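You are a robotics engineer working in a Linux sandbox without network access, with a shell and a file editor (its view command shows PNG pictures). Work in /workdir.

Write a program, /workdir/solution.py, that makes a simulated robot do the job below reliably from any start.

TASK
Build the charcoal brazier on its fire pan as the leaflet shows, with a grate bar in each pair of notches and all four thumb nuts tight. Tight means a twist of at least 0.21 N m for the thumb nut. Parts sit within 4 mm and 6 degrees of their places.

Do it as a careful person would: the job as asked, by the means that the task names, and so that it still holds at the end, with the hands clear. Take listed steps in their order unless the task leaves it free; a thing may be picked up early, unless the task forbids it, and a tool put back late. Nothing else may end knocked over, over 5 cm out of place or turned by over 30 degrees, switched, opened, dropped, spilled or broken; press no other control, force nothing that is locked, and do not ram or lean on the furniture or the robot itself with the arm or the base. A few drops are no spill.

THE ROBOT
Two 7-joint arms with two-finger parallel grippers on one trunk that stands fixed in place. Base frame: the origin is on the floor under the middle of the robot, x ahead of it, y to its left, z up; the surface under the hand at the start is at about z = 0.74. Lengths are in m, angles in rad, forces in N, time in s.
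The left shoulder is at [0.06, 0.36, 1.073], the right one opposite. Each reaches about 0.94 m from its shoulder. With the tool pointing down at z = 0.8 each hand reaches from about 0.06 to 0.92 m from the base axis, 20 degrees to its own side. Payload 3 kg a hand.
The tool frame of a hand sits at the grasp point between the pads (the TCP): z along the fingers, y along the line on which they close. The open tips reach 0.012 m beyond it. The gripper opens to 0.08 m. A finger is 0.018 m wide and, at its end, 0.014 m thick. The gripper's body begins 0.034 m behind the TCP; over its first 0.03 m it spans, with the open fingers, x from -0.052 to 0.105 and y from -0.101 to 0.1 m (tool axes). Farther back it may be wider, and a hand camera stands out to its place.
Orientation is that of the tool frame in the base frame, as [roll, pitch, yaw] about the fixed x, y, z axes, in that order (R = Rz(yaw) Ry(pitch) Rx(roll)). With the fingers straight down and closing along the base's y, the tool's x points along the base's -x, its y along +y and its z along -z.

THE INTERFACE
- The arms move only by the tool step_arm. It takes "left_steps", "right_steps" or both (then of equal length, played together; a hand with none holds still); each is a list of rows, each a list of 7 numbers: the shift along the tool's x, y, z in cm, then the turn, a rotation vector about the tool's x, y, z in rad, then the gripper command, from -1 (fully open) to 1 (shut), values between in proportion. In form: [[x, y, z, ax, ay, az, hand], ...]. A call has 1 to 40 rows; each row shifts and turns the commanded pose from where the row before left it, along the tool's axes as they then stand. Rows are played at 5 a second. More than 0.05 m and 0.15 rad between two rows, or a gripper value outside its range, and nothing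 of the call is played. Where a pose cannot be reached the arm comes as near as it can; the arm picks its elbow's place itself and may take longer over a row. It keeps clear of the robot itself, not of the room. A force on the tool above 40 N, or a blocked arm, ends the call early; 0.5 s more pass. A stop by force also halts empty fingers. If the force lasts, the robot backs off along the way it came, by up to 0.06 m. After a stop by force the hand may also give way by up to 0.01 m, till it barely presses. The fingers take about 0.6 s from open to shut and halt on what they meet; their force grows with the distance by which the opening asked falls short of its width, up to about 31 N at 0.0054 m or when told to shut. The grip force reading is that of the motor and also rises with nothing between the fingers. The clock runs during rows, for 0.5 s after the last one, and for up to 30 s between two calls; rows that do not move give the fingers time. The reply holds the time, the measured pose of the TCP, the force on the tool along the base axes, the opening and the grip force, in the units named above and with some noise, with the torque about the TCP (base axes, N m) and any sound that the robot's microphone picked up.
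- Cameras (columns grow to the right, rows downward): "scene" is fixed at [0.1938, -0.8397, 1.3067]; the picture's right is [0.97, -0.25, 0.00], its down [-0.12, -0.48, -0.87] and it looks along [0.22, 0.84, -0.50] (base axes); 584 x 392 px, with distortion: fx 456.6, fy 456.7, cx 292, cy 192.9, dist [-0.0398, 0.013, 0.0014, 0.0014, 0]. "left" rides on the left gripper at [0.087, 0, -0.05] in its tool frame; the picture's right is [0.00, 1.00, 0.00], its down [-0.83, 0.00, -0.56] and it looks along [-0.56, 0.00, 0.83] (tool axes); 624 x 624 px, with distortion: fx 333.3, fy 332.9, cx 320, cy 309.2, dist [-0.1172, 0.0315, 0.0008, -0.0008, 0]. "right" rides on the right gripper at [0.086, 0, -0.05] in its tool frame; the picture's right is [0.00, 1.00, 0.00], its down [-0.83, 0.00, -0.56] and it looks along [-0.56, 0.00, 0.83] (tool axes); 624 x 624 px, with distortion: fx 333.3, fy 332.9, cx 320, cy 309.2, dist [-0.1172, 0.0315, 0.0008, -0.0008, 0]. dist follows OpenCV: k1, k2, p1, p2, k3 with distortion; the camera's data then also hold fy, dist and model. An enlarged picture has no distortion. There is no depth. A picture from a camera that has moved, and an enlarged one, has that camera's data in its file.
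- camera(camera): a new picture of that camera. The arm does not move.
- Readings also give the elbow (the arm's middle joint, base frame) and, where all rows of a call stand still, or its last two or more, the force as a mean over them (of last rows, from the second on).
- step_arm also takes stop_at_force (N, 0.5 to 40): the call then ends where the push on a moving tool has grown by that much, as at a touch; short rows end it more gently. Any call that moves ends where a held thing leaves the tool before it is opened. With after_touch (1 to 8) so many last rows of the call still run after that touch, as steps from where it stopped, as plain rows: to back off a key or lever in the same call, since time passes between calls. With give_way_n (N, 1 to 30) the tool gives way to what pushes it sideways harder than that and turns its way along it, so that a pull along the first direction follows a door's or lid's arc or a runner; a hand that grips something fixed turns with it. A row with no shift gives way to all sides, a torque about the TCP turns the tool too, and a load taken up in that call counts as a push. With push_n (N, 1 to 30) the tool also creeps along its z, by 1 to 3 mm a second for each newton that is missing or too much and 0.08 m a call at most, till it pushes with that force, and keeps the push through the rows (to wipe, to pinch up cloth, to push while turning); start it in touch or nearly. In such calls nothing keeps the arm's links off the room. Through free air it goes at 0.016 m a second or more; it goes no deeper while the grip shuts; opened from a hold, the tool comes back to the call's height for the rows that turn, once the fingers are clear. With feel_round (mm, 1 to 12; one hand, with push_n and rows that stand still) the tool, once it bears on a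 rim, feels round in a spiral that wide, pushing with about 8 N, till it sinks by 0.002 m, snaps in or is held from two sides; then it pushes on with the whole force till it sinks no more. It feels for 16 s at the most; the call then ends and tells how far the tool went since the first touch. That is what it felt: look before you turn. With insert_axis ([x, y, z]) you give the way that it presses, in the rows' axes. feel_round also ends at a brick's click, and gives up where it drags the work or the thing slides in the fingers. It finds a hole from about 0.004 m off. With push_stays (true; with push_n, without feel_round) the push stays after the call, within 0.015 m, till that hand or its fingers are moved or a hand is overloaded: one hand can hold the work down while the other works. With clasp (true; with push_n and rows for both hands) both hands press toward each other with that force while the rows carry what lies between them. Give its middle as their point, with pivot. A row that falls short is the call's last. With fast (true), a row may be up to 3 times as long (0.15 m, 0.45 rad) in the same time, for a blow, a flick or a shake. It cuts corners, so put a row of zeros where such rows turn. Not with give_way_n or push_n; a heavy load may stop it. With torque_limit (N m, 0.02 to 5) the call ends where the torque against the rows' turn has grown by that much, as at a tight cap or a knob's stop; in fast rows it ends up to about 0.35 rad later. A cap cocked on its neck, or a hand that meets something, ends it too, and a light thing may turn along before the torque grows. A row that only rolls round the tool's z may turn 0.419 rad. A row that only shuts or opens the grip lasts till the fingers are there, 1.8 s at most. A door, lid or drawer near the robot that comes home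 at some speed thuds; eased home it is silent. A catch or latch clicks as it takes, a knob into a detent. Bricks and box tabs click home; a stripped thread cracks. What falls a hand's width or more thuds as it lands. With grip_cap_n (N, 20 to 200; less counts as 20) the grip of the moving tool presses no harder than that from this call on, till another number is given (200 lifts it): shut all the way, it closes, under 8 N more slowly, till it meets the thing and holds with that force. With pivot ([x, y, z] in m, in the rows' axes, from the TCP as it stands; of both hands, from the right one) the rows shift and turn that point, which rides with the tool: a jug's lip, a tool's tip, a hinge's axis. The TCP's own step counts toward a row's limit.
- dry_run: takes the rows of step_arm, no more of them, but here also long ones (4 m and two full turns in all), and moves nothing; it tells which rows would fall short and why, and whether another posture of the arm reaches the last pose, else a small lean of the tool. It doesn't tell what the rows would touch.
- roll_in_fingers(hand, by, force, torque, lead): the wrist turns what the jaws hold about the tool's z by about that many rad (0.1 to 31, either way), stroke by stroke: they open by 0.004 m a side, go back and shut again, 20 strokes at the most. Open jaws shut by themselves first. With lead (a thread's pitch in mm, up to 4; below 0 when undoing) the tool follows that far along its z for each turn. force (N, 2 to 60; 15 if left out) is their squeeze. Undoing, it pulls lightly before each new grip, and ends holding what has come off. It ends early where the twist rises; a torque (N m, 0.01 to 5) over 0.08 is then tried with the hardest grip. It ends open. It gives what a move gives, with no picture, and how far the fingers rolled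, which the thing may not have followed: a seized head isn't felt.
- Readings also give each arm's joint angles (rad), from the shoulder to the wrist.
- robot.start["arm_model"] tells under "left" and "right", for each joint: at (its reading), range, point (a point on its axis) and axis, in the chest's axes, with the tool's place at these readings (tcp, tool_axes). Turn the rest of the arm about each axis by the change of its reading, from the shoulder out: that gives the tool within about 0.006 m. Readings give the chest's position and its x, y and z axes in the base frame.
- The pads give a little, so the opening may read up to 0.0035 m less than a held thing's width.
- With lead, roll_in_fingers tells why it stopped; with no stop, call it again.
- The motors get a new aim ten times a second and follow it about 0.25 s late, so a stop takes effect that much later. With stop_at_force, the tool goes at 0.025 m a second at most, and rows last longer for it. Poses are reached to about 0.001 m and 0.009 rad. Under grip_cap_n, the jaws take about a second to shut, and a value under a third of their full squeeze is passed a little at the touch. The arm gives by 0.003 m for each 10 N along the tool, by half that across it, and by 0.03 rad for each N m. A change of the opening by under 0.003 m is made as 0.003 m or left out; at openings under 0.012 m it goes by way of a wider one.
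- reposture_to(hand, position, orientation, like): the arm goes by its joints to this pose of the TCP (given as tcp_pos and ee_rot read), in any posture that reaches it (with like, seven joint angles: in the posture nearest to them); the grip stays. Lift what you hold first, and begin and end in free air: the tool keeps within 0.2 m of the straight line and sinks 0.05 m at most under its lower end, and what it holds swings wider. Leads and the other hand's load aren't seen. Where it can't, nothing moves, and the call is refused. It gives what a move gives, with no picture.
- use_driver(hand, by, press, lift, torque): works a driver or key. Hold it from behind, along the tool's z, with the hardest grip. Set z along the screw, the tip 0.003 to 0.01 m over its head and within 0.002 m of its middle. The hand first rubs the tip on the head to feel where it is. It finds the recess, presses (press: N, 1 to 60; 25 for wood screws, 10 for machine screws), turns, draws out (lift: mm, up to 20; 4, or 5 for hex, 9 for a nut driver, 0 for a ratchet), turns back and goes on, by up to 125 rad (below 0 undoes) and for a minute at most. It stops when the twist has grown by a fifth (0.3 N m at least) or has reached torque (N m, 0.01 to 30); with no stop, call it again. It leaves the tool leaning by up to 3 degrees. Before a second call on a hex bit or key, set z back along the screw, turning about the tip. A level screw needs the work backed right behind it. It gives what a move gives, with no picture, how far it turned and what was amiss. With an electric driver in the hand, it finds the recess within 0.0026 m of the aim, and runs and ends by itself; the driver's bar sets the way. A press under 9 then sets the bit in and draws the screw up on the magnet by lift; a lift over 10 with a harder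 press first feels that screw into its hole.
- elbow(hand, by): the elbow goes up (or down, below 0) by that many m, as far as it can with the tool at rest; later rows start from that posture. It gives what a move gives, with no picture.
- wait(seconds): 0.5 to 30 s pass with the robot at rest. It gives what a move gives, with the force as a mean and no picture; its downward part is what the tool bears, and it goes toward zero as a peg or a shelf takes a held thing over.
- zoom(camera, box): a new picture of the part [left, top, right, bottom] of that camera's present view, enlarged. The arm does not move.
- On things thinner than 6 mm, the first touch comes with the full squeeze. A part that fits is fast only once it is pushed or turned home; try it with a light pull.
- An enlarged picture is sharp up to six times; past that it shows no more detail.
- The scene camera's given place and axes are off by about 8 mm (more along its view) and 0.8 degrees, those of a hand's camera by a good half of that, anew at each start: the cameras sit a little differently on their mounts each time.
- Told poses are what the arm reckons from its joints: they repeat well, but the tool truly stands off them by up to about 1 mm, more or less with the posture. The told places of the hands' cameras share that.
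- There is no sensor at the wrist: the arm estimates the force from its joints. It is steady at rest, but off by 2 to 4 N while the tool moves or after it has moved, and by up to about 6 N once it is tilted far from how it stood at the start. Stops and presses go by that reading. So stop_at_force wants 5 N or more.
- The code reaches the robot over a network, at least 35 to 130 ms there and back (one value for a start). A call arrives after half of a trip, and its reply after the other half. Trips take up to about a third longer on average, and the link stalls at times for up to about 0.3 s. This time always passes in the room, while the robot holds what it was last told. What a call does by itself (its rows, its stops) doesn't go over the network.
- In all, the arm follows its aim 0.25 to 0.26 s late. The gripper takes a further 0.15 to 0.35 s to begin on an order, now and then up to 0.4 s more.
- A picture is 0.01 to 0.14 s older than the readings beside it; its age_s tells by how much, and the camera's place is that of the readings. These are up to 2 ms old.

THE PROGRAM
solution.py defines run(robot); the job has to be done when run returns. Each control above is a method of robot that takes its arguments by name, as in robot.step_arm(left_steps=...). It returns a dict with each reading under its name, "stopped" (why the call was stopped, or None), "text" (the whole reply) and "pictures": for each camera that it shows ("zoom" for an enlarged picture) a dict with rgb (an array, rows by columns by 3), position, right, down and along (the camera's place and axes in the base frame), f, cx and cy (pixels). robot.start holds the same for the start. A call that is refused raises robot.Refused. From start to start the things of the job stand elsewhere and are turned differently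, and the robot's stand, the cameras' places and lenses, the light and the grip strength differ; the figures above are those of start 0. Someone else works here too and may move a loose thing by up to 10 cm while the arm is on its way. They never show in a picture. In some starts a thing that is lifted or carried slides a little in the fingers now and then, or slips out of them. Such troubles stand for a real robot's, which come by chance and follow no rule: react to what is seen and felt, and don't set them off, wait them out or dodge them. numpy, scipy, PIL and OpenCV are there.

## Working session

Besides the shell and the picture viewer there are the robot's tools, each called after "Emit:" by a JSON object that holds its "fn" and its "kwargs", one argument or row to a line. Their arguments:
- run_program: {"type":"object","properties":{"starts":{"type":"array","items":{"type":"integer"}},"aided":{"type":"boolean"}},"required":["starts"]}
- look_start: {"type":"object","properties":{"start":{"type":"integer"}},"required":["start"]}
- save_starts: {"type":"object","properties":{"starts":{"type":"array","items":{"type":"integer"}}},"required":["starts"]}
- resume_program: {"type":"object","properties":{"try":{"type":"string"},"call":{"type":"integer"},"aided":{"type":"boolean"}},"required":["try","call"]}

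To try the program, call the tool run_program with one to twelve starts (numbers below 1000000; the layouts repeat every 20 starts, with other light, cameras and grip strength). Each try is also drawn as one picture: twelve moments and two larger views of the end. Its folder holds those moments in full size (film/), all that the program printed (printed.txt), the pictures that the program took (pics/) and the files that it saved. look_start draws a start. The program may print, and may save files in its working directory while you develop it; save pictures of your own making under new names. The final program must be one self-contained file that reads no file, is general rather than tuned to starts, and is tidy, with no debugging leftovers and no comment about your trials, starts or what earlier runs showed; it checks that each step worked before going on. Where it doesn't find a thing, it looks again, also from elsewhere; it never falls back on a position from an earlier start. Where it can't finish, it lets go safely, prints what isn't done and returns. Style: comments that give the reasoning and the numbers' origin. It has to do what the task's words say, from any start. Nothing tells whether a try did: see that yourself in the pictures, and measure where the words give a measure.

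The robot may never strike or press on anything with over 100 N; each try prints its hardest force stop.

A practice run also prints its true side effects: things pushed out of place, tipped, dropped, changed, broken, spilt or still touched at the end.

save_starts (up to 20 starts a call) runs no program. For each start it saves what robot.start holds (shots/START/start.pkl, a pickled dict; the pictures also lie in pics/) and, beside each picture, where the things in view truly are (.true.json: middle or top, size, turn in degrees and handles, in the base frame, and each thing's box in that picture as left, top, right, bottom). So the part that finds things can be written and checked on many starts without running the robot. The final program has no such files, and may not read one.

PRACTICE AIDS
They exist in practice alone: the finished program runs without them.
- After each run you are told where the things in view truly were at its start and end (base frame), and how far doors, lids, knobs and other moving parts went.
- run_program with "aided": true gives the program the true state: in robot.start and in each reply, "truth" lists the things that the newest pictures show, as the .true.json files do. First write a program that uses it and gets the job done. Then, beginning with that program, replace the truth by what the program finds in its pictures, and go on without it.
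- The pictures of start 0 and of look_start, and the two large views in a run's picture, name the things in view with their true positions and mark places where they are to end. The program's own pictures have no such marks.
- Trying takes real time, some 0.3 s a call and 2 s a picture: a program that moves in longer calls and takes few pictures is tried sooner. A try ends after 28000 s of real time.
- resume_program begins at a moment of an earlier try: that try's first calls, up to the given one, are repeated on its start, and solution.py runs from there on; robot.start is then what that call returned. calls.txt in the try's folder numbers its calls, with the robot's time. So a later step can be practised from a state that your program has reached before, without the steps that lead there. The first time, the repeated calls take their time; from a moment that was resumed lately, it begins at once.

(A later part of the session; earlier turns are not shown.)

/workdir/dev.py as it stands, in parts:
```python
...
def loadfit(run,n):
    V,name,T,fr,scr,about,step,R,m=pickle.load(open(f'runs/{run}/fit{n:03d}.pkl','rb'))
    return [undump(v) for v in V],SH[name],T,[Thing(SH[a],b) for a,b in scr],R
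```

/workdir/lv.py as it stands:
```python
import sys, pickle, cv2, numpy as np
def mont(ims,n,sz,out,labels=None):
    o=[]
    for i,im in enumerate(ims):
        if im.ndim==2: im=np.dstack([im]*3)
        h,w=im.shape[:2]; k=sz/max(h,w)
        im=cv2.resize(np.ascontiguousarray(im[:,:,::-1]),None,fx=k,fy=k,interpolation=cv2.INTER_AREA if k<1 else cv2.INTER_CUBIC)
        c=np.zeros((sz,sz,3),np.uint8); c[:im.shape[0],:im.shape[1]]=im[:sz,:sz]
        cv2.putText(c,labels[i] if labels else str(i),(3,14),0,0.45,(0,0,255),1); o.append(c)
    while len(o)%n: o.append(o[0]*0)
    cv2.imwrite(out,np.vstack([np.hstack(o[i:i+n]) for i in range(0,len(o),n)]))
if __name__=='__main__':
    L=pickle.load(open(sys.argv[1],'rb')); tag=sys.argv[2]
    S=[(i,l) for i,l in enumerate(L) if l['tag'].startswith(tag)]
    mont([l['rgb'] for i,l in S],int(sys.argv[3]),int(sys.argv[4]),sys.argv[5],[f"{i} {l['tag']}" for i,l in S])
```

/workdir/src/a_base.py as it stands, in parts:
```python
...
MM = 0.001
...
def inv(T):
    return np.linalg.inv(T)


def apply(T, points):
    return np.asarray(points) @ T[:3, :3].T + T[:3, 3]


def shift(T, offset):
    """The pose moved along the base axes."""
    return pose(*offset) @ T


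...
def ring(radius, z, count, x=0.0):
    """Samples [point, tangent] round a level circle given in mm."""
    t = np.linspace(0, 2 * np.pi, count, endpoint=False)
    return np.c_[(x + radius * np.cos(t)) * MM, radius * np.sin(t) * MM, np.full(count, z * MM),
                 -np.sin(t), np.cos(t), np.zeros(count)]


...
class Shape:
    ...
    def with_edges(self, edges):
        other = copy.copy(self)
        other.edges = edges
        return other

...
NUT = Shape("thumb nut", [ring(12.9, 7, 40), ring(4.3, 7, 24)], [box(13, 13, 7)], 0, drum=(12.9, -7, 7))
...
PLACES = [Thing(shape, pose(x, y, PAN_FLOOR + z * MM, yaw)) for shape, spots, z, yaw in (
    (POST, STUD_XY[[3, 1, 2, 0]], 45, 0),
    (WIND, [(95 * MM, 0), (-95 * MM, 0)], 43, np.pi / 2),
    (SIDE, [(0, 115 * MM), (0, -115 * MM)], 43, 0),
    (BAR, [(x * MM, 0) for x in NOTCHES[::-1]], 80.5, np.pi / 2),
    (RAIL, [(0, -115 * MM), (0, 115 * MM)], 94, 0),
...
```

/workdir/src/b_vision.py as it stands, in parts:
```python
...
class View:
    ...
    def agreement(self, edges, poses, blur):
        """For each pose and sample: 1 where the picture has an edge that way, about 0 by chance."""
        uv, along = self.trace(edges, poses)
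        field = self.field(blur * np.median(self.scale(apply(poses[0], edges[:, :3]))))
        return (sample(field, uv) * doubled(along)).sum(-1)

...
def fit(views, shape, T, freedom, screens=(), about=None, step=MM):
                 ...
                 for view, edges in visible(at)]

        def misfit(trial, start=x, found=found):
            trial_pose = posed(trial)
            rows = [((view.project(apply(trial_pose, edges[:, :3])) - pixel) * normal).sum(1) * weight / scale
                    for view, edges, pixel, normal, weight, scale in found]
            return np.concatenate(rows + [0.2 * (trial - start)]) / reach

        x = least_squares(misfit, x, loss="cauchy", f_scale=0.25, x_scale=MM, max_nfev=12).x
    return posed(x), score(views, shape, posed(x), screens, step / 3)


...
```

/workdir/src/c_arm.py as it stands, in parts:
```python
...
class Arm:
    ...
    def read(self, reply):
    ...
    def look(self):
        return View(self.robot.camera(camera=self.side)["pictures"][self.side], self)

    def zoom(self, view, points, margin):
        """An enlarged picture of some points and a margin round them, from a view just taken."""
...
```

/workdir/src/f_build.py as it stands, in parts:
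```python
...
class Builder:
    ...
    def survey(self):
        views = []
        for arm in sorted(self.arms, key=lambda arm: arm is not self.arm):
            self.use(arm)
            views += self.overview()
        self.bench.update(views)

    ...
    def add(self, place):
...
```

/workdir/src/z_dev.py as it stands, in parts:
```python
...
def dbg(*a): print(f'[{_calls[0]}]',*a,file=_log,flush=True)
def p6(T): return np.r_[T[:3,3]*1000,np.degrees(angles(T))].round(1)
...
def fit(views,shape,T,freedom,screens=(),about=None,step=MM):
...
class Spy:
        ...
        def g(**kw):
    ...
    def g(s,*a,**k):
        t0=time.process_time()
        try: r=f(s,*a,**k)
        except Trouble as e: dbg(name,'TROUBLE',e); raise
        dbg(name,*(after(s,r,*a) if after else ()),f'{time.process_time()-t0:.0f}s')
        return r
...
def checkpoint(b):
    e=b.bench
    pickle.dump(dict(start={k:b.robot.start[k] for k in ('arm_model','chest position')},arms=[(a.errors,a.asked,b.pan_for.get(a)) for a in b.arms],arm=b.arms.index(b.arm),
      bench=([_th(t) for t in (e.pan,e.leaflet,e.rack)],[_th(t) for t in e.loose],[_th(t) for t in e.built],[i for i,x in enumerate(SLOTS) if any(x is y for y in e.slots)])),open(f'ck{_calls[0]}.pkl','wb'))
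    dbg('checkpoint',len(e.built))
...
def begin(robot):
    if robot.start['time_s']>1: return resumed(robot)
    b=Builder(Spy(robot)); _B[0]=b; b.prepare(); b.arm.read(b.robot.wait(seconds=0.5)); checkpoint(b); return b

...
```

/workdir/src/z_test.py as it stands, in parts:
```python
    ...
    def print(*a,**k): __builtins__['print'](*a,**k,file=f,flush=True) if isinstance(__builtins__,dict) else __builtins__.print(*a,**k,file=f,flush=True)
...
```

```bash
cd /workdir; cat src/z_dev.py src/z_run1.py lg.sh build.sh dev.py; cat runs/016_start2/dbg.txt | cut -c1-220 | head -150
```

```text
# ---- development hooks
import re, pickle, time, os, sys, traceback
np.set_printoptions(precision=4, suppress=True, linewidth=200)
_log=open('dbg.txt','w'); _n=[0]; _B=[None]; _calls=[0]
def dbg(*a): print(f'[{_calls[0]}]',*a,file=_log,flush=True)
def p6(T): return np.r_[T[:3,3]*1000,np.degrees(angles(T))].round(1)
def dump(view): return dict(view.__dict__, arm=view.arm.side, fields={})
_fit=fit
def fit(views,shape,T,freedom,screens=(),about=None,step=MM):
    R,m=_fit(views,shape,T,freedom,screens,about,step)
    who=sys._getframe(1).f_code.co_name
    quiet=who in ('sight_stud','fit_held')
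    if who=='sight_stud' and sys._getframe(2).f_code.co_name!='calibrate': _marks.append(round(m,2))
    if who not in ('search','update','fit_held') and not (who=='sight_stud' and sys._getframe(2).f_code.co_name=='calibrate'):
        _n[0]+=1; A=T if about is None else about
        if not quiet: dbg(f'  fit#{_n[0]}',who,shape.name,f'{m:.2f}',p6(inv(A)@R@inv(T)@A))
        ims=[]
        for v in views[:3]:
            im=((v.rgb/255.)**0.75*255).astype(np.uint8); e=v.edges_of(shape,R,screens)
            for u,w in v.project(apply(R,e[:,:3])): cv2.circle(im,(int(u*16),int(w*16)),16,(0,255,255),-1,cv2.LINE_AA,4)
            ims.append(im)
        cv2.imwrite(f'fit{_n[0]:03d}.jpg',np.hstack(ims)[:,:,::-1])
        pickle.dump(([dump(v) for v in views],shape.name,T,freedom,[(s.shape.name,s.T) for s in screens],about,step,R,m),open(f'fit{_n[0]:03d}.pkl','wb'))
    return R,m
class Spy:
    def __init__(s,r): s.r=r; s.start=r.start; s.Refused=r.Refused
    def __getattr__(s,k):
        f=getattr(s.r,k)
        def g(**kw):
            r=f(**kw); _calls[0]+=1
            if k=='dry_run':
                if 'every row' not in r['text']: dbg('  dry',r['text'][:200])
            elif k not in ('camera','zoom'):
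                a=_B[0].arm.side if _B[0] and _B[0].arm else 'left'
                if (r['stopped'] and 'changed by as much' not in r['stopped']) or k not in ('step_arm','wait') or 'push_n' in kw or 'sound' in r['text'] or 'short' in r['text']:
                    t=' '.join(l for l in r['text'].split('\n') if not l.startswith(('left_','right_','chest','time_s')))
                    t=re.sub(r'(left|right) joints allow a turn[^\]]*\]','',t).replace("the force on the tool changed by as much as was asked; the commanded pose now lies on the row's line, as far along as the tool got",'FORCE')
                    dbg('  ',k,a,'p',np.array(r[a+'_tcp_pos']),'F',r[a+'_contact_force'],'w',r[a+'_width'],'|',t[:330])
            if r.get('truth') and k=='camera':
                _B[0].truth=r['truth']; a=_B[0].arm
                if a and a.held:
                    c=[t for t in r['truth'] if t['name'].split()[-1]==a.held.shape.name.split()[-1] and np.linalg.norm(t['centre']-a.T[:3,3])<0.08]
                    if c: dbg('  true in hand',(apply(inv(a.told),c[0]['centre'])*1000).round(1),'tilt',c[0].get('tilt'))
            return r
        return g
def traced(cls,name,after=None):
    f=getattr(cls,name)
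    def g(s,*a,**k):
        t0=time.process_time()
        try: r=f(s,*a,**k)
        except Trouble as e: dbg(name,'TROUBLE',e); raise
        dbg(name,*(after(s,r,*a) if after else ()),f'{time.process_time()-t0:.0f}s')
        return r
    setattr(cls,name,g)
traced(Builder,'calibrate',lambda s,r:(s.arm.side,p6(s.bench.pan.T),(s.arm.errors*1000).round(1)))
traced(Bench,'update',lambda s,r,v:([(t.shape.name[:7],*(t.at[:2]*1000).round().astype(int).tolist()) for t in s.loose],))
traced(Builder,'take',lambda s,r,p,g:(s.arm.side,p.shape.name,p6(p.T),'w',s.arm.opening,'F',s.arm.force,'q',s.arm.joints.round(1)))
_off=[]
def _lo(s,r,*a):
    o=list(_off); _off.clear(); return (round(r*1000,1),o,p6(inv(a[0])@s.arm.T),s.arm.force)
traced(Builder,'lower',_lo)
traced(Builder,'inspect',lambda s,r,*a:(p6(r),))

_rows=Arm.rows
def rows(s,targets,*a,**k):
    s.aim=targets[-1]; return _rows(s,targets,*a,**k)
Arm.rows=rows
_play=Arm.play
def play(s,rows,**o):
    r=_play(s,rows,**o)
    if VERBOSE and s.held and sys._getframe(2).f_code.co_name=='approach': _off.append(p6(inv(s.aim)@s.T)[:2].tolist())
    return r
Arm.play=play
VERBOSE=False
SHAPES={x.name:x for x in (POST,WIND,SIDE,BAR,RAIL,NUT,STUD,PAN,RACK,LEAFLET)}
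def _th(t): return None if t is None else (t.shape.name,t.T)
def _un(t): return None if t is None else Thing(SHAPES[t[0]],t[1])
def checkpoint(b):
    e=b.bench
    pickle.dump(dict(start={k:b.robot.start[k] for k in ('arm_model','chest position')},arms=[(a.errors,a.asked,b.pan_for.get(a)) for a in b.arms],arm=b.arms.index(b.arm),
      bench=([_th(t) for t in (e.pan,e.leaflet,e.rack)],[_th(t) for t in e.loose],[_th(t) for t in e.built],[i for i,x in enumerate(SLOTS) if any(x is y for y in e.slots)])),open(f'ck{_calls[0]}.pkl','wb'))
    dbg('checkpoint',len(e.built))
def resumed(robot):
    folder,call=open('/workdir/resume.txt').read().split(); _calls[0]=int(call)
    d=pickle.load(open(f'/workdir/runs/{folder}/ck{call}.pkl','rb'))
    spy=Spy(robot); spy.start={**robot.start,**d['start']}
    b=Builder(spy); _B[0]=b
    for a,(er,asked,pan) in zip(b.arms,d['arms']): a.errors,a.asked,b.pan_for[a]=er,asked,pan
    b.arm=b.arms[d['arm']]; e=b.bench; x,l,bu,sl=d['bench']
    e.pan,e.leaflet,e.rack=[_un(t) for t in x]; e.loose=[_un(t) for t in l]; e.built=[_un(t) for t in bu]; e.slots=[SLOTS[i] for i in sl]
    return b
def begin(robot):
    if robot.start['time_s']>1: return resumed(robot)
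    b=Builder(Spy(robot)); _B[0]=b; b.prepare(); b.arm.read(b.robot.wait(seconds=0.5)); checkpoint(b); return b

_marks=[]
def _pm(s,r,*a):
    m=list(_marks); _marks.clear(); return (p6(s.bench.pan.T)[[0,1,3]],m,f'#{_n[0]}')
traced(Builder,'measure_pan',_pm)
_fh=fit_held
def fit_held(views,shape,T,slide):
    R,m=_fh(views,shape,T,slide); _n[0]+=1
    dbg(f'  fit#{_n[0]} held',f'{m:.2f}',p6(T)[[0,2]],'->',p6(R))
    ims=[]
    for v in views:
        im=((v.rgb/255.)**0.75*255).astype(np.uint8); e=v.edges_of(shape,v.hand@R)
        for u,w in v.project(apply(v.hand@R,e[:,:3])): cv2.circle(im,(int(u*16),int(w*16)),16,(0,255,255),-1,cv2.LINE_AA,4)
        ims.append(im)
    cv2.imwrite(f'fit{_n[0]:03d}.jpg',np.hstack(ims)[:,:,::-1])
    pickle.dump(([dump(v) for v in views],shape.name,T,slide,[],None,None,R,m),open(f'fit{_n[0]:03d}.pkl','wb'))
    return R,m
VERBOSE=True
def run(robot):
    try:
        b=begin(robot)
        for place in PLACES[len(b.bench.built):15]:
            b.add(place); b.arm.read(b.robot.wait(seconds=0.5)); checkpoint(b)
    except Trouble as e: print('TROUBLE',e)
#!/bin/bash
# lg.sh run [from-call]
awk -v n=${2:-0} '{c=$1; gsub(/[\[\]]/,"",c); if (c+0>=n) print}' runs/$1/dbg.txt | grep -v "relocate\|fit#.* inspect\|update" | sed 's/  */ /g; s/\[ /[/g' | cut -c1-${3:-220}
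#!/bin/bash
cd /workdir; cat src/[a-y]_*.py $1 > solution.py; python3 -c "import ast;ast.parse(open('solution.py').read())"; wc -l solution.py
import glob, pickle, numpy as np, cv2, sys
np.set_printoptions(precision=4, suppress=True, linewidth=200)
exec(''.join(open(f).read() for f in sorted(glob.glob('src/[a-y]_*.py'))), globals())
from lv import mont
FLIPD=np.diag([-1.,1,-1])
class FakeArm:
    def __init__(s,l,errors=None):
        s.told=np.eye(4); s.told[:3,:3]=l['R']@FLIPD; s.told[:3,3]=l['p']; s.opening=l['w']; s.errors=np.zeros(13) if errors is None else errors
    def joint_axes(s): return np.zeros((7,6))
def draw(view,things,screens=(),col=(0,255,255),im=None):
    im=((view.rgb/255.)**0.75*255).astype(np.uint8) if im is None else im
    for t in things:
        e=view.edges_of(t.shape,t.T,[s for s in screens if s is not t])
        for u,v in view.project(apply(t.T,e[:,:3])): cv2.circle(im,(int(u*16),int(v*16)),12,col,-1,cv2.LINE_AA,4)
    return im
def undump(d):
    v=View.__new__(View); v.__dict__.update(d); v.fields={}; return v
def load(s):
    f=glob.glob(f'runs/009_start{s}/log.pkl')+glob.glob(f'runs/007_start{s}/log.pkl')
    o=pickle.load(open(f[0],'rb'))
    return [undump(d) for d in o['survey']], o
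def ray(v,uv):
    p=cv2.undistortPoints(np.array([[uv]],float),np.array([[v.f[0],0,v.centre[0]],[0,v.f[1],v.centre[1]],[0,0,1]]),None if v.dist is None else np.array(v.dist))[0,0]
    d=v.T[:3,:3]@np.r_[p,1]; return v.eye,d/np.linalg.norm(d)
def tri(obs):
    A=0;b=0
    for v,uv in obs:
        e,d=ray(v,uv); M=np.eye(3)-np.outer(d,d); A=A+M; b=b+M@e
    return np.linalg.solve(A,b)
def onz(v,uv,z):
    e,d=ray(v,uv); return e+d*(z-e[2])/d[2]
STARTS=[0,1,2,3,4,5,6,7,8,9,11,12,13,14]
SH={x.name:x for x in (POST,WIND,SIDE,BAR,RAIL,NUT,STUD,PAN,RACK,LEAFLET)}
def p6(T): return np.r_[T[:3,3]*1000,np.degrees(angles(T))].round(1)
def loadfit(run,n):
    V,name,T,fr,scr,about,step,R,m=pickle.load(open(f'runs/{run}/fit{n:03d}.pkl','rb'))
    return [undump(v) for v in V],SH[name],T,[Thing(SH[a],b) for a,b in scr],R
[267]   fit#1 relocate vented wind plate 0.83 [ 0.3  0.3  0.  -0.   0.   0. ]
[269]   fit#2 relocate vented wind plate 0.82 [-0.4  0.4  0.   0.2  0.   0. ]
[273] take right vented wind plate [ 631.3 -270.   791.   100.3    0.     0. ] w 0.0025 F [-0.2  0.7 -2.1] q [-0.1  0.4  0.2  2.1 -0.2  0.6 -1.5] 0s
[275]   true in hand [ 17.    0.3 -37. ] tilt 0
[279] measure_pan [500.5   8.5  -0. ] [0.76, 0.54, 0.68, 0.52] #6 0s
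[281]   true in hand [ 16.9   1.3 -36.8] tilt 0
[283]   fit#7 held 0.68 [ 15.8 -37.9] -> [ 14.7   0.  -38.2   0.    2.    0. ]
[283]   fit#8 held 0.68 [ 15.8 -37.9] -> [ 14.8   0.  -38.1   0.    1.9   0. ]
[288] lower 82.5 [[-0.6, -0.5], [0.2, -0.1], [0.1, -0.3], [0.6, 0.9]] [ 1.7 -0.3 82.5 -0.1 -0.5  0. ] [-0.7 -0.8  1.5] 0s
[289]    step_arm right p [ 0.5955 -0.0072  0.8459] F [-0.9, 0.3, -1.2] w 0.0025 |  the right tool went since the first touch: [-0.0009, 0.0012, -0.0802]
[290] lower 0.8 [] [ 0.5 -0.1  0.7  0.1  0.8  0.5] [ 0.5  0.2 -1.4] 0s
[294]   fit#9 inspect vented wind plate 0.80 [-2.5  0.7 27.5  0.   0.   0. ]
[294] inspect [94.3 -2.5 94.5 90.   0.   0. ] 0s
[295] checkpoint 5
[298]   fit#10 relocate vented wind plate 0.80 [0.3 0.5 0.  0.  0.  0. ]
[300]   fit#11 relocate vented wind plate 0.76 [-0.1  0.2  0.   0.1  0.   0. ]
[304] take right vented wind plate [ 587.  -277.5  791.   100.2    0.     0. ] w 0.0025 F [-0.1  1.1 -3.5] q [-0.2  0.3  0.3  2.3 -0.2  0.6 -1.5] 0s
[306]   true in hand [ 17.6   1.5 -37.5] tilt 0
[310] measure_pan [500.7   8.3  -0. ] [0.77, 0.54, 0.7, 0.52] #15 0s
[312]   true in hand [ 17.1   0.5 -37. ] tilt 0
[314]   fit#16 held 0.68 [ 16.4 -38.1] -> [ 14.9  -0.  -37.4   0.    1.6   0. ]
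[314]   fit#17 held 0.68 [ 16.4 -38.1] -> [ 14.8  -0.  -37.6   0.    1.8   0. ]
[319] lower 83.9 [[-0.3, -0.9], [0.2, 0.4], [0.4, 0.2], [-0.2, -0.2]] [ 1.7 -0.3 83.9  0.3 -0.7 -0.2] [ 1.  -0.2  0.1] 0s
[320]    step_arm right p [ 0.4061 -0.0074  0.8474] F [-1.1, 1.2, -0.6] w 0.0025 |  the right tool went since the first touch: [-0.0002, 0.0001, -0.0801]
[321] lower 1.0 [] [-0.7 -0.9  1.  -0.2  1.4 -0.1] [-1.   0.   1.4] 0s
[325]   fit#18 inspect vented wind plate 0.80 [-0.6 -0.6 17.8 -0.5  0.   0. ]
[325] inspect [-94.4  -0.6  84.8  89.5   0.    0. ] 0s
[326] checkpoint 6
[329]   fit#19 relocate notched side plate 0.44 [6.4 0.7 0.  0.  0.  0. ]
[331]   fit#20 relocate notched side plate 0.44 [-0.5 -0.   0.   0.   0.   0. ]
[335] take right notched side plate [ 541.6 -279.8  791.   100.1    0.     0. ] w 0.0025 F [-2.3 -0.3 -2.5] q [-0.2  0.2  0.3  2.4 -0.2  0.5 -1.5] 0s
[337]   true in hand [ -4.9  -0.2 -37.2] tilt 0
[341] measure_pan [500.6   8.3  -0. ] [0.73, 0.57, 0.81, 0.57] #24 0s
[343]   true in hand [ -4.1  -0.  -38. ] tilt 0
[345]   fit#25 held 0.63 [ -0.6 -38.5] -> [ -4.1   0.7 -41.    0.    1.5   0. ]
[345]   fit#26 held 0.52 [ -0.6 -38.5] -> [ -9.2   0.8 -40.1   0.1   4.2   0. ]
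[350] lower 87.0 [[-0.3, 0.6], [0.2, -0.8], [0.4, -0.1], [-0.2, 0.4]] [ 1.  -0.1 87.  -0.2  0.6 -0.4] [-0.7  0.3  0.7] 0s
[351]    step_arm right p [0.4949 0.1251 0.8507] F [-0.5, 0.2, 0.2] w 0.0025 |  the right tool went since the first touch: [-0.002, 0.0003, -0.0806]
[352] lower 0.0 [] [ 0.7  0.1  0.   0.2 -0.2 -0. ] [-4.1  0.3  3.3] 0s
[356]   fit#27 inspect notched side plate 0.52 [-2.1 -0.2  0.6  0.3  0.   0. ]
[356] inspect [   2.1  115.2   67.6 -179.7    0.     0. ] 1s
[357] checkpoint 7
[360]   fit#28 relocate notched side plate 0.43 [-0.4  0.7  0.   0.2  0.   0. ]
[362]   fit#29 relocate notched side plate 0.56 [ 0.3 -0.1 -0.  -0.1  0.   0. ]
[366] take right notched side plate [ 498.4 -293.5  791.   100.2    0.     0. ] w 0.0025 F [-0.9  0.  -2.6] q [-0.2  0.1  0.3  2.6 -0.1  0.4 -1.5] 0s
[368]   true in hand [ -0.5   0.1 -36.5] tilt 0
[372] measure_pan [500.6   8.4  -0. ] [0.74, 0.66, 0.57, 0.52] #33 0s
[374]   true in hand [ -0.3   0.4 -37. ] tilt 0
[376]   fit#34 held 0.58 [ -0.1 -37.8] -> [  0.4  -1.1 -36.9  -0.   -0.    0. ]
[376]   fit#35 held 0.58 [ -0.1 -37.8] -> [  0.5  -1.1 -36.8  -0.   -0.1   0. ]
[381] lower 0.2 [[-0.0, -0.4], [0.3, 0.9], [-0.0, 0.5], [0.2, 0.1]] [ 1.1  0.2  0.2  0.4 -0.1 -0.3] [ 1.  -0.6  4.4] 0s
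[385]   fit#36 inspect notched side plate 0.51 [0.6 0.3 0.3 0.4 0.  0. ]
[385] inspect [   0.6 -114.7   67.3    0.4    0.     0. ] 1s
[386] checkpoint 8
[391]   fit#37 relocate grate bar 0.80 [-1.4  0.7  0.  -0.   0.   0. ]
[393]   fit#38 relocate grate bar 0.21 [ 2.5 -2.1  0.   0.5  0.   0. ]
[393] take TROUBLE the grate bar is no longer where it was
```

```bash
cd /workdir; ls runs/016_start2 | head -80 | tr '\n' ' '; cat runs/016_start2/printed.txt; python3 - <<'E'
import cv2,numpy as np
ims=[cv2.imread(f'runs/016_start2/fit{n:03d}.jpg') for n in (9,18,27,36)]
cv2.imwrite('tmp/a.png',np.vstack([np.hstack(ims[:2]),np.hstack(ims[2:])]))
E
```

```text
calls.txt ck295.pkl ck326.pkl ck357.pkl ck386.pkl dbg.txt film film.png fit001.jpg fit001.pkl fit002.jpg fit002.pkl fit003.jpg fit003.pkl fit004.jpg fit004.pkl fit005.jpg fit005.pkl fit006.jpg fit006.pkl fit007.jpg fit007.pkl fit008.jpg fit008.pkl fit009.jpg fit009.pkl fit010.jpg fit010.pkl fit011.jpg fit011.pkl fit012.jpg fit012.pkl fit013.jpg fit013.pkl fit014.jpg fit014.pkl fit015.jpg fit015.pkl fit016.jpg fit016.pkl fit017.jpg fit017.pkl fit018.jpg fit018.pkl fit019.jpg fit019.pkl fit020.jpg fit020.pkl fit021.jpg fit021.pkl fit022.jpg fit022.pkl fit023.jpg fit023.pkl fit024.jpg fit024.pkl fit025.jpg fit025.pkl fit026.jpg fit026.pkl fit027.jpg fit027.pkl fit028.jpg fit028.pkl fit029.jpg fit029.pkl fit030.jpg fit030.pkl fit031.jpg fit031.pkl fit032.jpg fit032.pkl fit033.jpg fit033.pkl fit034.jpg fit034.pkl fit035.jpg fit035.pkl fit036.jpg fit036.pkl TROUBLE the grate bar is no longer where it was
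```

View /workdir/tmp/a.png

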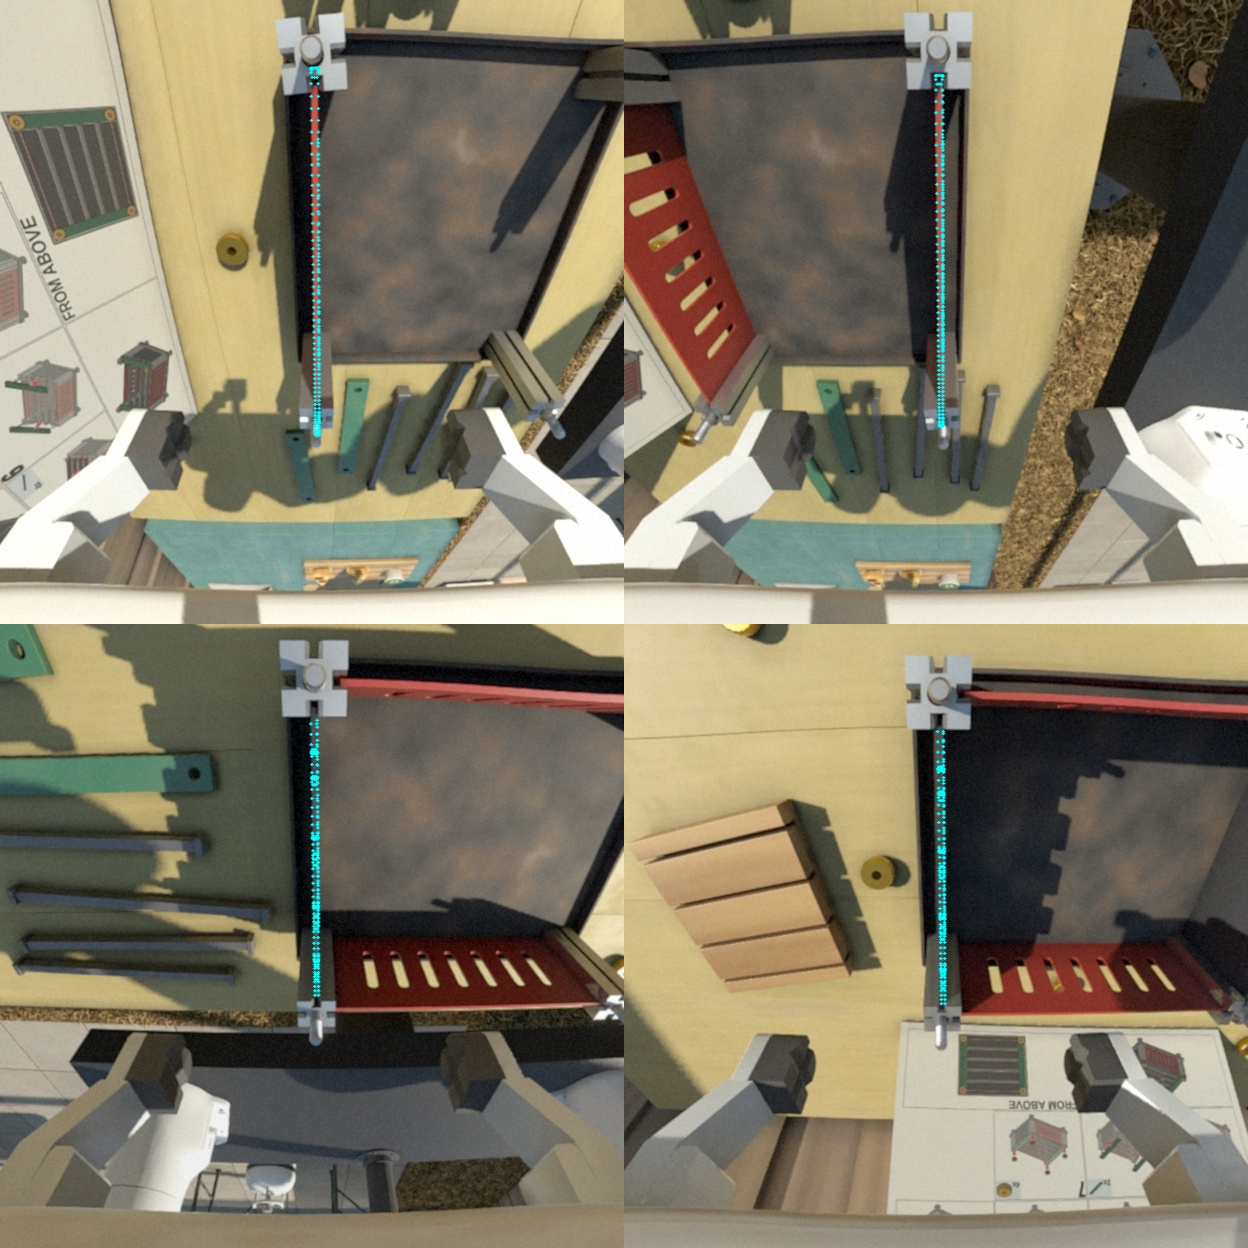

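```bash
cd /workdir; tail -3 runs/016_start2/calls.txt; head -3 runs/016_start2/calls.txt | cut -c1-200
python3 - <<'E'
import re
s=open('src/b_vision.py').read()
s=s.replace('''x = least_squares(misfit, x, loss="cauchy", f_scale=0.25, x_scale=MM, max_nfev=12).x''','''x = least_squares(misfit, x, bounds=(x - 2 * reach, x + 2 * reach), loss="cauchy", f_scale=0.25,
                          x_scale=MM, max_nfev=12).x''')
open('src/b_vision.py','w').write(s)
E
cat > src/z_run1.py <<'E'
def run(robot):
    b=begin(robot)
    for place in PLACES[len(b.bench.built):14]:
        for k in range(3):
            try:
                b.add(place); b.arm.read(b.robot.wait(seconds=0.5)); checkpoint(b); break
            except Trouble as e:
                print('TROUBLE',e)
                if b.arm.held: return
                b.survey()
        else: return
    b.add(PLACES[14]); b.arm.read(b.robot.wait(seconds=0.5)); checkpoint(b)
    for k in range(1):
        b.arm.read(b.robot.roll_in_fingers(hand=b.arm.side,by=12.57,lead=1.25,torque=0.3))
        b.arm.look()
E
echo "016_start2 386" > resume.txt; ./build.sh "src/z_dev.py src/z_run1.py"
```

```text
391 527.0 s camera
392 528.6 s step_arm
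393 528.7 s camera
1 1.0 s step_arm
2 2.2 s step_arm
3 3.2 s step_arm
1201 solution.py
```

Emit:
{"fn": "resume_program", "kwargs": {
  "try": "016_start2",
  "call": 386,
  "aided": true
}}

```text
start 2: the program ran to its end; ended at 901 s after 235 calls; force stops 0; side effects: none; picture: runs/017_start2/film.png
truly, at the start (base frame, m): grooved post middle [0.337, -0.088, 0.785], turned -106.0 degrees; grate bar middle [0.35, 0.335, 0.748], turned -92.0 degrees; grooved post middle [0.413, -0.272, 0.785], turned 150.0 degrees; grate bar middle [0.388, 0.31, 0.748], turned -90.0 degrees; grooved post middle [0.41, -0.398, 0.785], turned -93.0 degrees; grate bar middle [0.435, 0.292, 0.748], turned -95.0 degrees; grooved post middle [0.412, -0.331, 0.785], turned -23.0 degrees; grate bar middle [0.497, 0.341, 0.748], turned -93.0 degrees; vented wind plate middle [0.587, -0.276, 0.791], turned -80.0 degrees; notched side plate middle [0.499, -0.292, 0.791], turned -80.0 degrees; top rail middle [0.547, 0.311, 0.744], turned -91.0 degrees; vented wind plate middle [0.632, -0.268, 0.791], turned -80.0 degrees; notched side plate middle [0.543, -0.284, 0.791], turned -80.0 degrees; top rail middle [0.617, 0.414, 0.744], turned -86.0 degrees; thumb nut middle [0.787, 0.329, 0.747], turned -12.0 degrees; thumb nut middle [0.531, -0.16, 0.747], turned 148.0 degrees
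truly, at the end (base frame, m): grooved post middle [0.405, -0.106, 0.809], turned -180.0 degrees; grate bar middle [0.44, 0.011, 0.845], turned -90.0 degrees; grooved post middle [0.596, 0.126, 0.809], turned -180.0 degrees; grate bar middle [0.481, 0.01, 0.845], turned -90.0 degrees; grooved post middle [0.596, -0.104, 0.809], turned 0.0 degrees; grate bar middle [0.52, 0.01, 0.845], turned -90.0 degrees; grooved post middle [0.404, 0.124, 0.809], turned 1.0 degrees; grate bar middle [0.56, 0.01, 0.845], turned -90.0 degrees; vented wind plate middle [0.405, 0.009, 0.807], turned -90.0 degrees; notched side plate middle [0.501, -0.105, 0.807], turned -179.0 degrees; top rail middle [0.501, -0.105, 0.858], turned -180.0 degrees; vented wind plate middle [0.595, 0.011, 0.807], turned -90.0 degrees; notched side plate middle [0.5, 0.125, 0.807], turned 0.0 degrees; top rail middle [0.501, 0.124, 0.858], turned 0.0 degrees; thumb nut middle [0.787, 0.329, 0.747], turned -12.0 degrees; thumb nut middle [0.531, -0.16, 0.747], turned 148.0 degrees
TROUBLE the grate bar is no longer where it was
```

```bash
cd /workdir; ./lg.sh 017_start2 386 400
```

```text
[393] take TROUBLE the grate bar is no longer where it was
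[424] take left grate bar [482.8 440.4 748. -93.4 0. 0. ] w 0.0096 F [0. -2. -1.7] q [0.4 0.4 -0.5 2.5 0.7 0.3 -2.4] 0s
[426] true in hand [33.4 0.5 -7. ] tilt 0
[430] measure_pan [501.1 10. 0.2] [0.76, 0.7, 0.73, 0.6] #8 0s
[432] true in hand [33.8 -0.5 -6.6] tilt 0
[434] fit#9 held 0.60 [34.8 -6.1] -> [35. 0.5 -6.4 -0.1 0. -0. ]
[434] fit#10 held 0.60 [34.8 -6.1] -> [35. 0.5 -6.4 -0.1 0. -0. ]
[439] lower 0.4 [] [0.3 0.4 0.4 0.1 0. -0.1] [-0.6 -0.8 -0.1] 0s
[443] inspect [60.1 -0.4 104.4 -89.9 0. 0. ] 1s
[444] checkpoint 9
[453] take left grate bar [435.8 291.4 748. -95.2 0. 0. ] w 0.0096 F [-0.1 -0.5 -3.3] q [0.6 0.3 -0.4 2.7 0.6 0.2 -2. ] 0s
[455] true in hand [34.9 0.2 -7. ] tilt 0
[459] measure_pan [501.3 10.1 0.2] [0.73, 0.68, 0.77, 0.61] #17 0s
[461] true in hand [35.1 -0.4 -7.3] tilt 0
[463] fit#18 held 0.72 [36. -5.7] -> [36. 0.4 -6.7 -0.1 0.4 -0. ]
[463] fit#19 held 0.72 [36. -5.7] -> [36. 0.4 -6.8 -0.1 0.4 -0. ]
[468] lower 0.5 [] [0.6 -0.1 0.5 -0. -0.2 -0.1] [-0.2 -1. 0.7] 0s
[472] inspect [19.5 -0.3 104.4 -90. 0. 0. ] 1s
[473] checkpoint 10
[484] take right grate bar [389. 308.6 748. 89.9 0. 0. ] w 0.0097 F [-1.1 0.1 -2.2] q [0.6 1. 0.6 1.4 -0.7 0.9 -0.1] 0s
[486] true in hand [36.2 0.7 -5.8] tilt 0
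[490] measure_pan [500.5 8.1 -0. ] [0.71, 0.54, 0.65, 0.54] #26 0s
[492] true in hand [36.9 1.3 -5.5] tilt 0
[494] fit#27 held 0.72 [35.4 -6.7] -> [35.6 0.8 -7.1 0.1 0.6 0. ]
[494] fit#28 held 0.72 [35.4 -6.7] -> [35.6 0.8 -7.1 0.1 0.6 0. ]
[499] lower 0.2 [] [0.7 -0.2 0.2 -0. -0.3 0.3] [-0.2 0.6 -1.7] 0s
[503] inspect [-19.2 -0.3 104.4 90. 0. 0. ] 0s
[504] checkpoint 11
[513] take right grate bar [351.7 333.8 748. 87.5 0. 0. ] w 0.0097 F [-1. 0.6 -2.7] q [0.7 1. 0.6 1.4 -0.6 0.9 -0. ] 0s
[515] true in hand [36.5 1.5 -4.6] tilt 0
[519] measure_pan [500.6 8.3 -0. ] [0.72, 0.54, 0.68, 0.51] #35 1s
[521] true in hand [36.1 1.1 -4.9] tilt 0
[523] fit#36 held 0.79 [35.2 -6.1] -> [34.9 0.6 -7.1 -0. 0.6 -0. ]
[523] fit#37 held 0.80 [35.2 -6.1] -> [34.9 0.6 -7.1 -0. 0.5 -0. ]
[528] lower 0.2 [] [0.8 0.4 0.2 -0.1 0.1 -0. ] [-1. 0.4 -0.8] 0s
[532] inspect [-60.1 0. 103.6 90. 0. 0. ] 1s
[533] checkpoint 12
[544] take left top rail [548. 311.1 744. -91.4 0. 0. ] w 0.0255 F [-1.9 -0.9 -5.5] q [0.6 0.5 -0.5 2.4 0.6 0.4 -2. ] 0s
[546] true in hand [12.4 0.2 -10.8] tilt 0
[550] measure_pan [501.6 9.9 0.2] [0.73, 0.58, 0.76, 0.6] #44 0s
[552] true in hand [12.8 -0.5 -10.7] tilt 0
[554] fit#45 held 0.68 [13.5 -9.8] -> [12.7 0.9 -10.9 0.2 -0.1 -0. ]
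[554] fit#46 held 0.49 [13.5 -9.8] -> [12. 0.9 -10.9 0.2 -0.1 -0. ]
[559] lower 0.3 [] [0. 0.4 0.3 0.1 0.1 -0.2] [-0.1 -1.2 -2.1] 0s
[563] inspect [0.6 -114.9 118.2 179.9 0. 0. ] 0s
[564] checkpoint 13
[573] take left top rail [617.7 413.8 744. -85.7 0. 0. ] w 0.0257 F [1.2 1.7 -5.1] q [0.6 0.7 -0.6 2.1 0.8 0.6 -2.1] 0s
[575] true in hand [13.2 -0.3 -10.2] tilt 0
[579] measure_pan [501.2 9.8 0.2] [0.75, 0.6, 0.55, 0.58] #53 0s
[581] true in hand [12.6 0.7 -9.9] tilt 1
[583] fit#54 held 0.77 [14. -9.4] -> [13.7 -0.9 -9.4 -0.1 0.3 -0. ]
[583] fit#55 held 0.77 [14. -9.4] -> [13.7 -0.9 -9.4 -0.1 0.3 -0. ]
[588] lower -0.3 [] [0.8 -0.6 -0.3 -0.3 0. 0.1] [0.2 0.5 -1.9] 0s
[592] inspect [0.5 113.9 117.4 -0.1 0. 0. ] 0s
[593] checkpoint 14
[604] take left thumb nut [351.4 -231.8 747. -157.5 0. 0. ] w 0.0273 F [0. -0.1 -1.9] q [1.3 0.8 -0.2 1.7 0.2 0.7 -1.8] 0s
[610] measure_pan [501.2 9.9 0.2] [0.75, 0.72, 0.71, 0.66] #62 0s
[613] fit#63 held 0.64 [-0.5 -7.3] -> [-1.7 0.8 -5.6 11.8 -0.1 0.5]
[613] fit#64 held 0.65 [-0.5 -7.3] -> [-1.3 0.8 -5.8 11.8 -0.3 0.4]
[618] lower 9.0 [] [-1. -0. 9. -0.1 0. 0.1] [-0.2 0.5 1.2] 0s
[619] checkpoint 14
[620] roll_in_fingers left p [0.4049 0.1243 0.8818] F [-1.0, 0.1, -0.2] w 0.0423 | fingers rolled: 12.566 strokes: 6
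```

View /workdir/runs/017_start2/film.png

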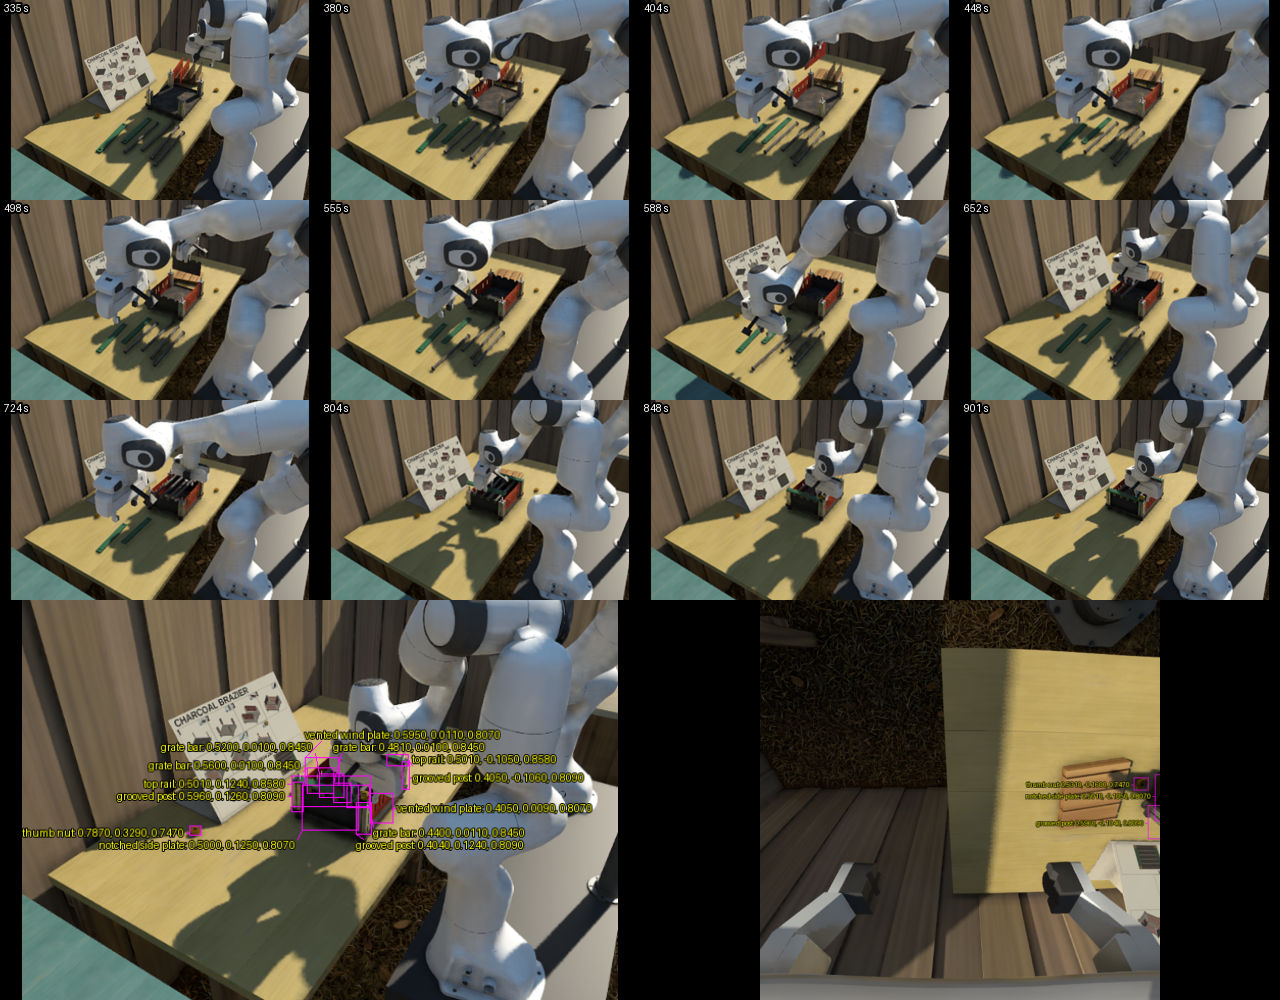

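```bash
cd /workdir; ls runs/017_start2/pics | tail -8; python3 - <<'E'
import cv2,numpy as np,glob
f=sorted(glob.glob('runs/017_start2/pics/*.png'))
ims=[cv2.imread(f'runs/017_start2/fit{n:03d}.jpg')[:624,:624] for n in (58,63,62)]+[cv2.imread(f[-1])]
ims=[cv2.resize(i,(624,624)) for i in ims]
cv2.imwrite('tmp/a.png',np.vstack([np.hstack(ims[:2]),np.hstack(ims[2:])]))
E
grep "60[0-4]\]" runs/017_start2/dbg.txt
```

```text
661_zoom.json
661_zoom.png
663_left.json
663_left.png
664_zoom.json
664_zoom.png
674_left.json
674_left.png
[600]   fit#58 relocate thumb nut 0.77 [0.3 0.4 0.  0.  0.  0. ]
[604] take left thumb nut [ 351.4 -231.8  747.  -157.5    0.     0. ] w 0.0273 F [ 0.  -0.1 -1.9] q [ 1.3  0.8 -0.2  1.7  0.2  0.7 -1.8] 0s
```

View /workdir/tmp/a.png

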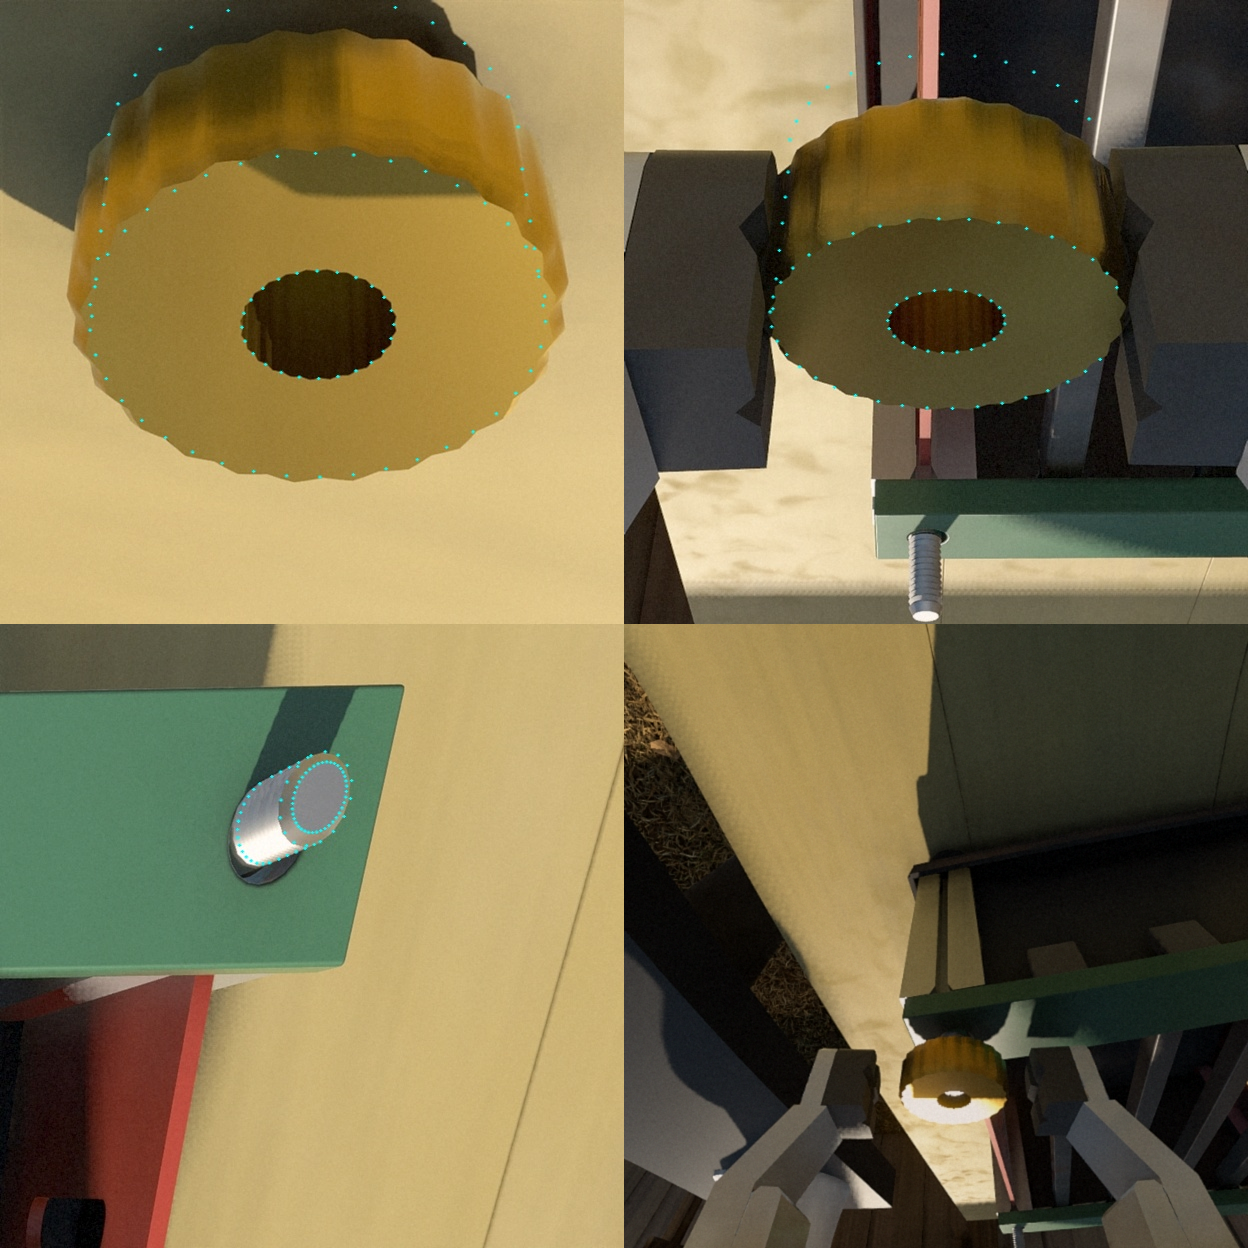

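```bash
cd /workdir; cat > tmp/nut.py <<'E'
exec(open('dev.py').read())
V,sh,T,scr,R=loadfit('017_start2',58); v=V[0]
V2,_,T2,_,R2=loadfit('017_start2',57); 
V3,_,T3,_,R3=loadfit('017_start2',63); R3=V3[0].hand@R3
print(p6(R),p6(R2))
for nm,v,R in (('near',v,R),('far',V2[0],R2),('held',V3[0],R3)):
    eye=apply(inv(R),v.eye); best=[]
    for r in np.arange(12,15.5,0.1):
        for z in np.arange(-8,2,0.25):
            f=ring(r,z,120); f=f[f[:,:2]@eye[:2]>(r*MM)**2]
            best.append((v.agreement(f,R[None],0.15*MM).mean(),r,z))
    print(nm,np.round(sorted(best)[::-1][:4],2))
E
python3 tmp/nut.py
cat > src/z_run1.py <<'E'
def run(robot):
    b=begin(robot); arm=b.arm
    for k in range(5):
        r=arm.read(b.robot.roll_in_fingers(hand=b.arm.side,by=12.57,lead=1.25,torque=0.3))
        dbg(r['text'][-600:] if k==0 else '', r.keys() if k==0 else '', arm.torque)
        v=arm.look(); g=b.bench.pan.T@PLACES[14].T
        z=arm.zoom(v,g[:3,3]+[0,0,0.005],0.02)
        T,m=fit([z],NUT.with_edges(NUT.edges),shift(g,[0,0,0.004]),[1*MM,1*MM,6*MM,0,0,0],step=0.3*MM)
        dbg('nut at',p6(inv(g)@T),m)
E
echo "017_start2 619" > resume.txt; ./build.sh "src/z_dev.py src/z_run1.py"; tail -4 runs/017_start2/calls.txt
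```

```text
[ 351.4 -231.8  747.  -157.5    0.     0. ] [ 351.5 -231.4  747.  -157.5    0.     0. ]
near [[ 0.78 14.   -2.25]
 [ 0.78 13.8  -2.5 ]
 [ 0.78 14.1  -2.  ]
 [ 0.77 13.9  -2.25]]
far [[ 0.67 13.3  -4.25]
 [ 0.67 13.2  -4.5 ]
 [ 0.67 12.7  -5.75]
 [ 0.66 12.7  -6.  ]]
held [[ 0.77 13.6  -2.  ]
 [ 0.74 13.4  -2.25]
 [ 0.74 13.3  -2.25]
 [ 0.74 13.5  -2.  ]]
1195 solution.py
618 847.5 s step_arm
619 848.6 s wait
620 900.4 s roll_in_fingers
621 900.5 s camera
```

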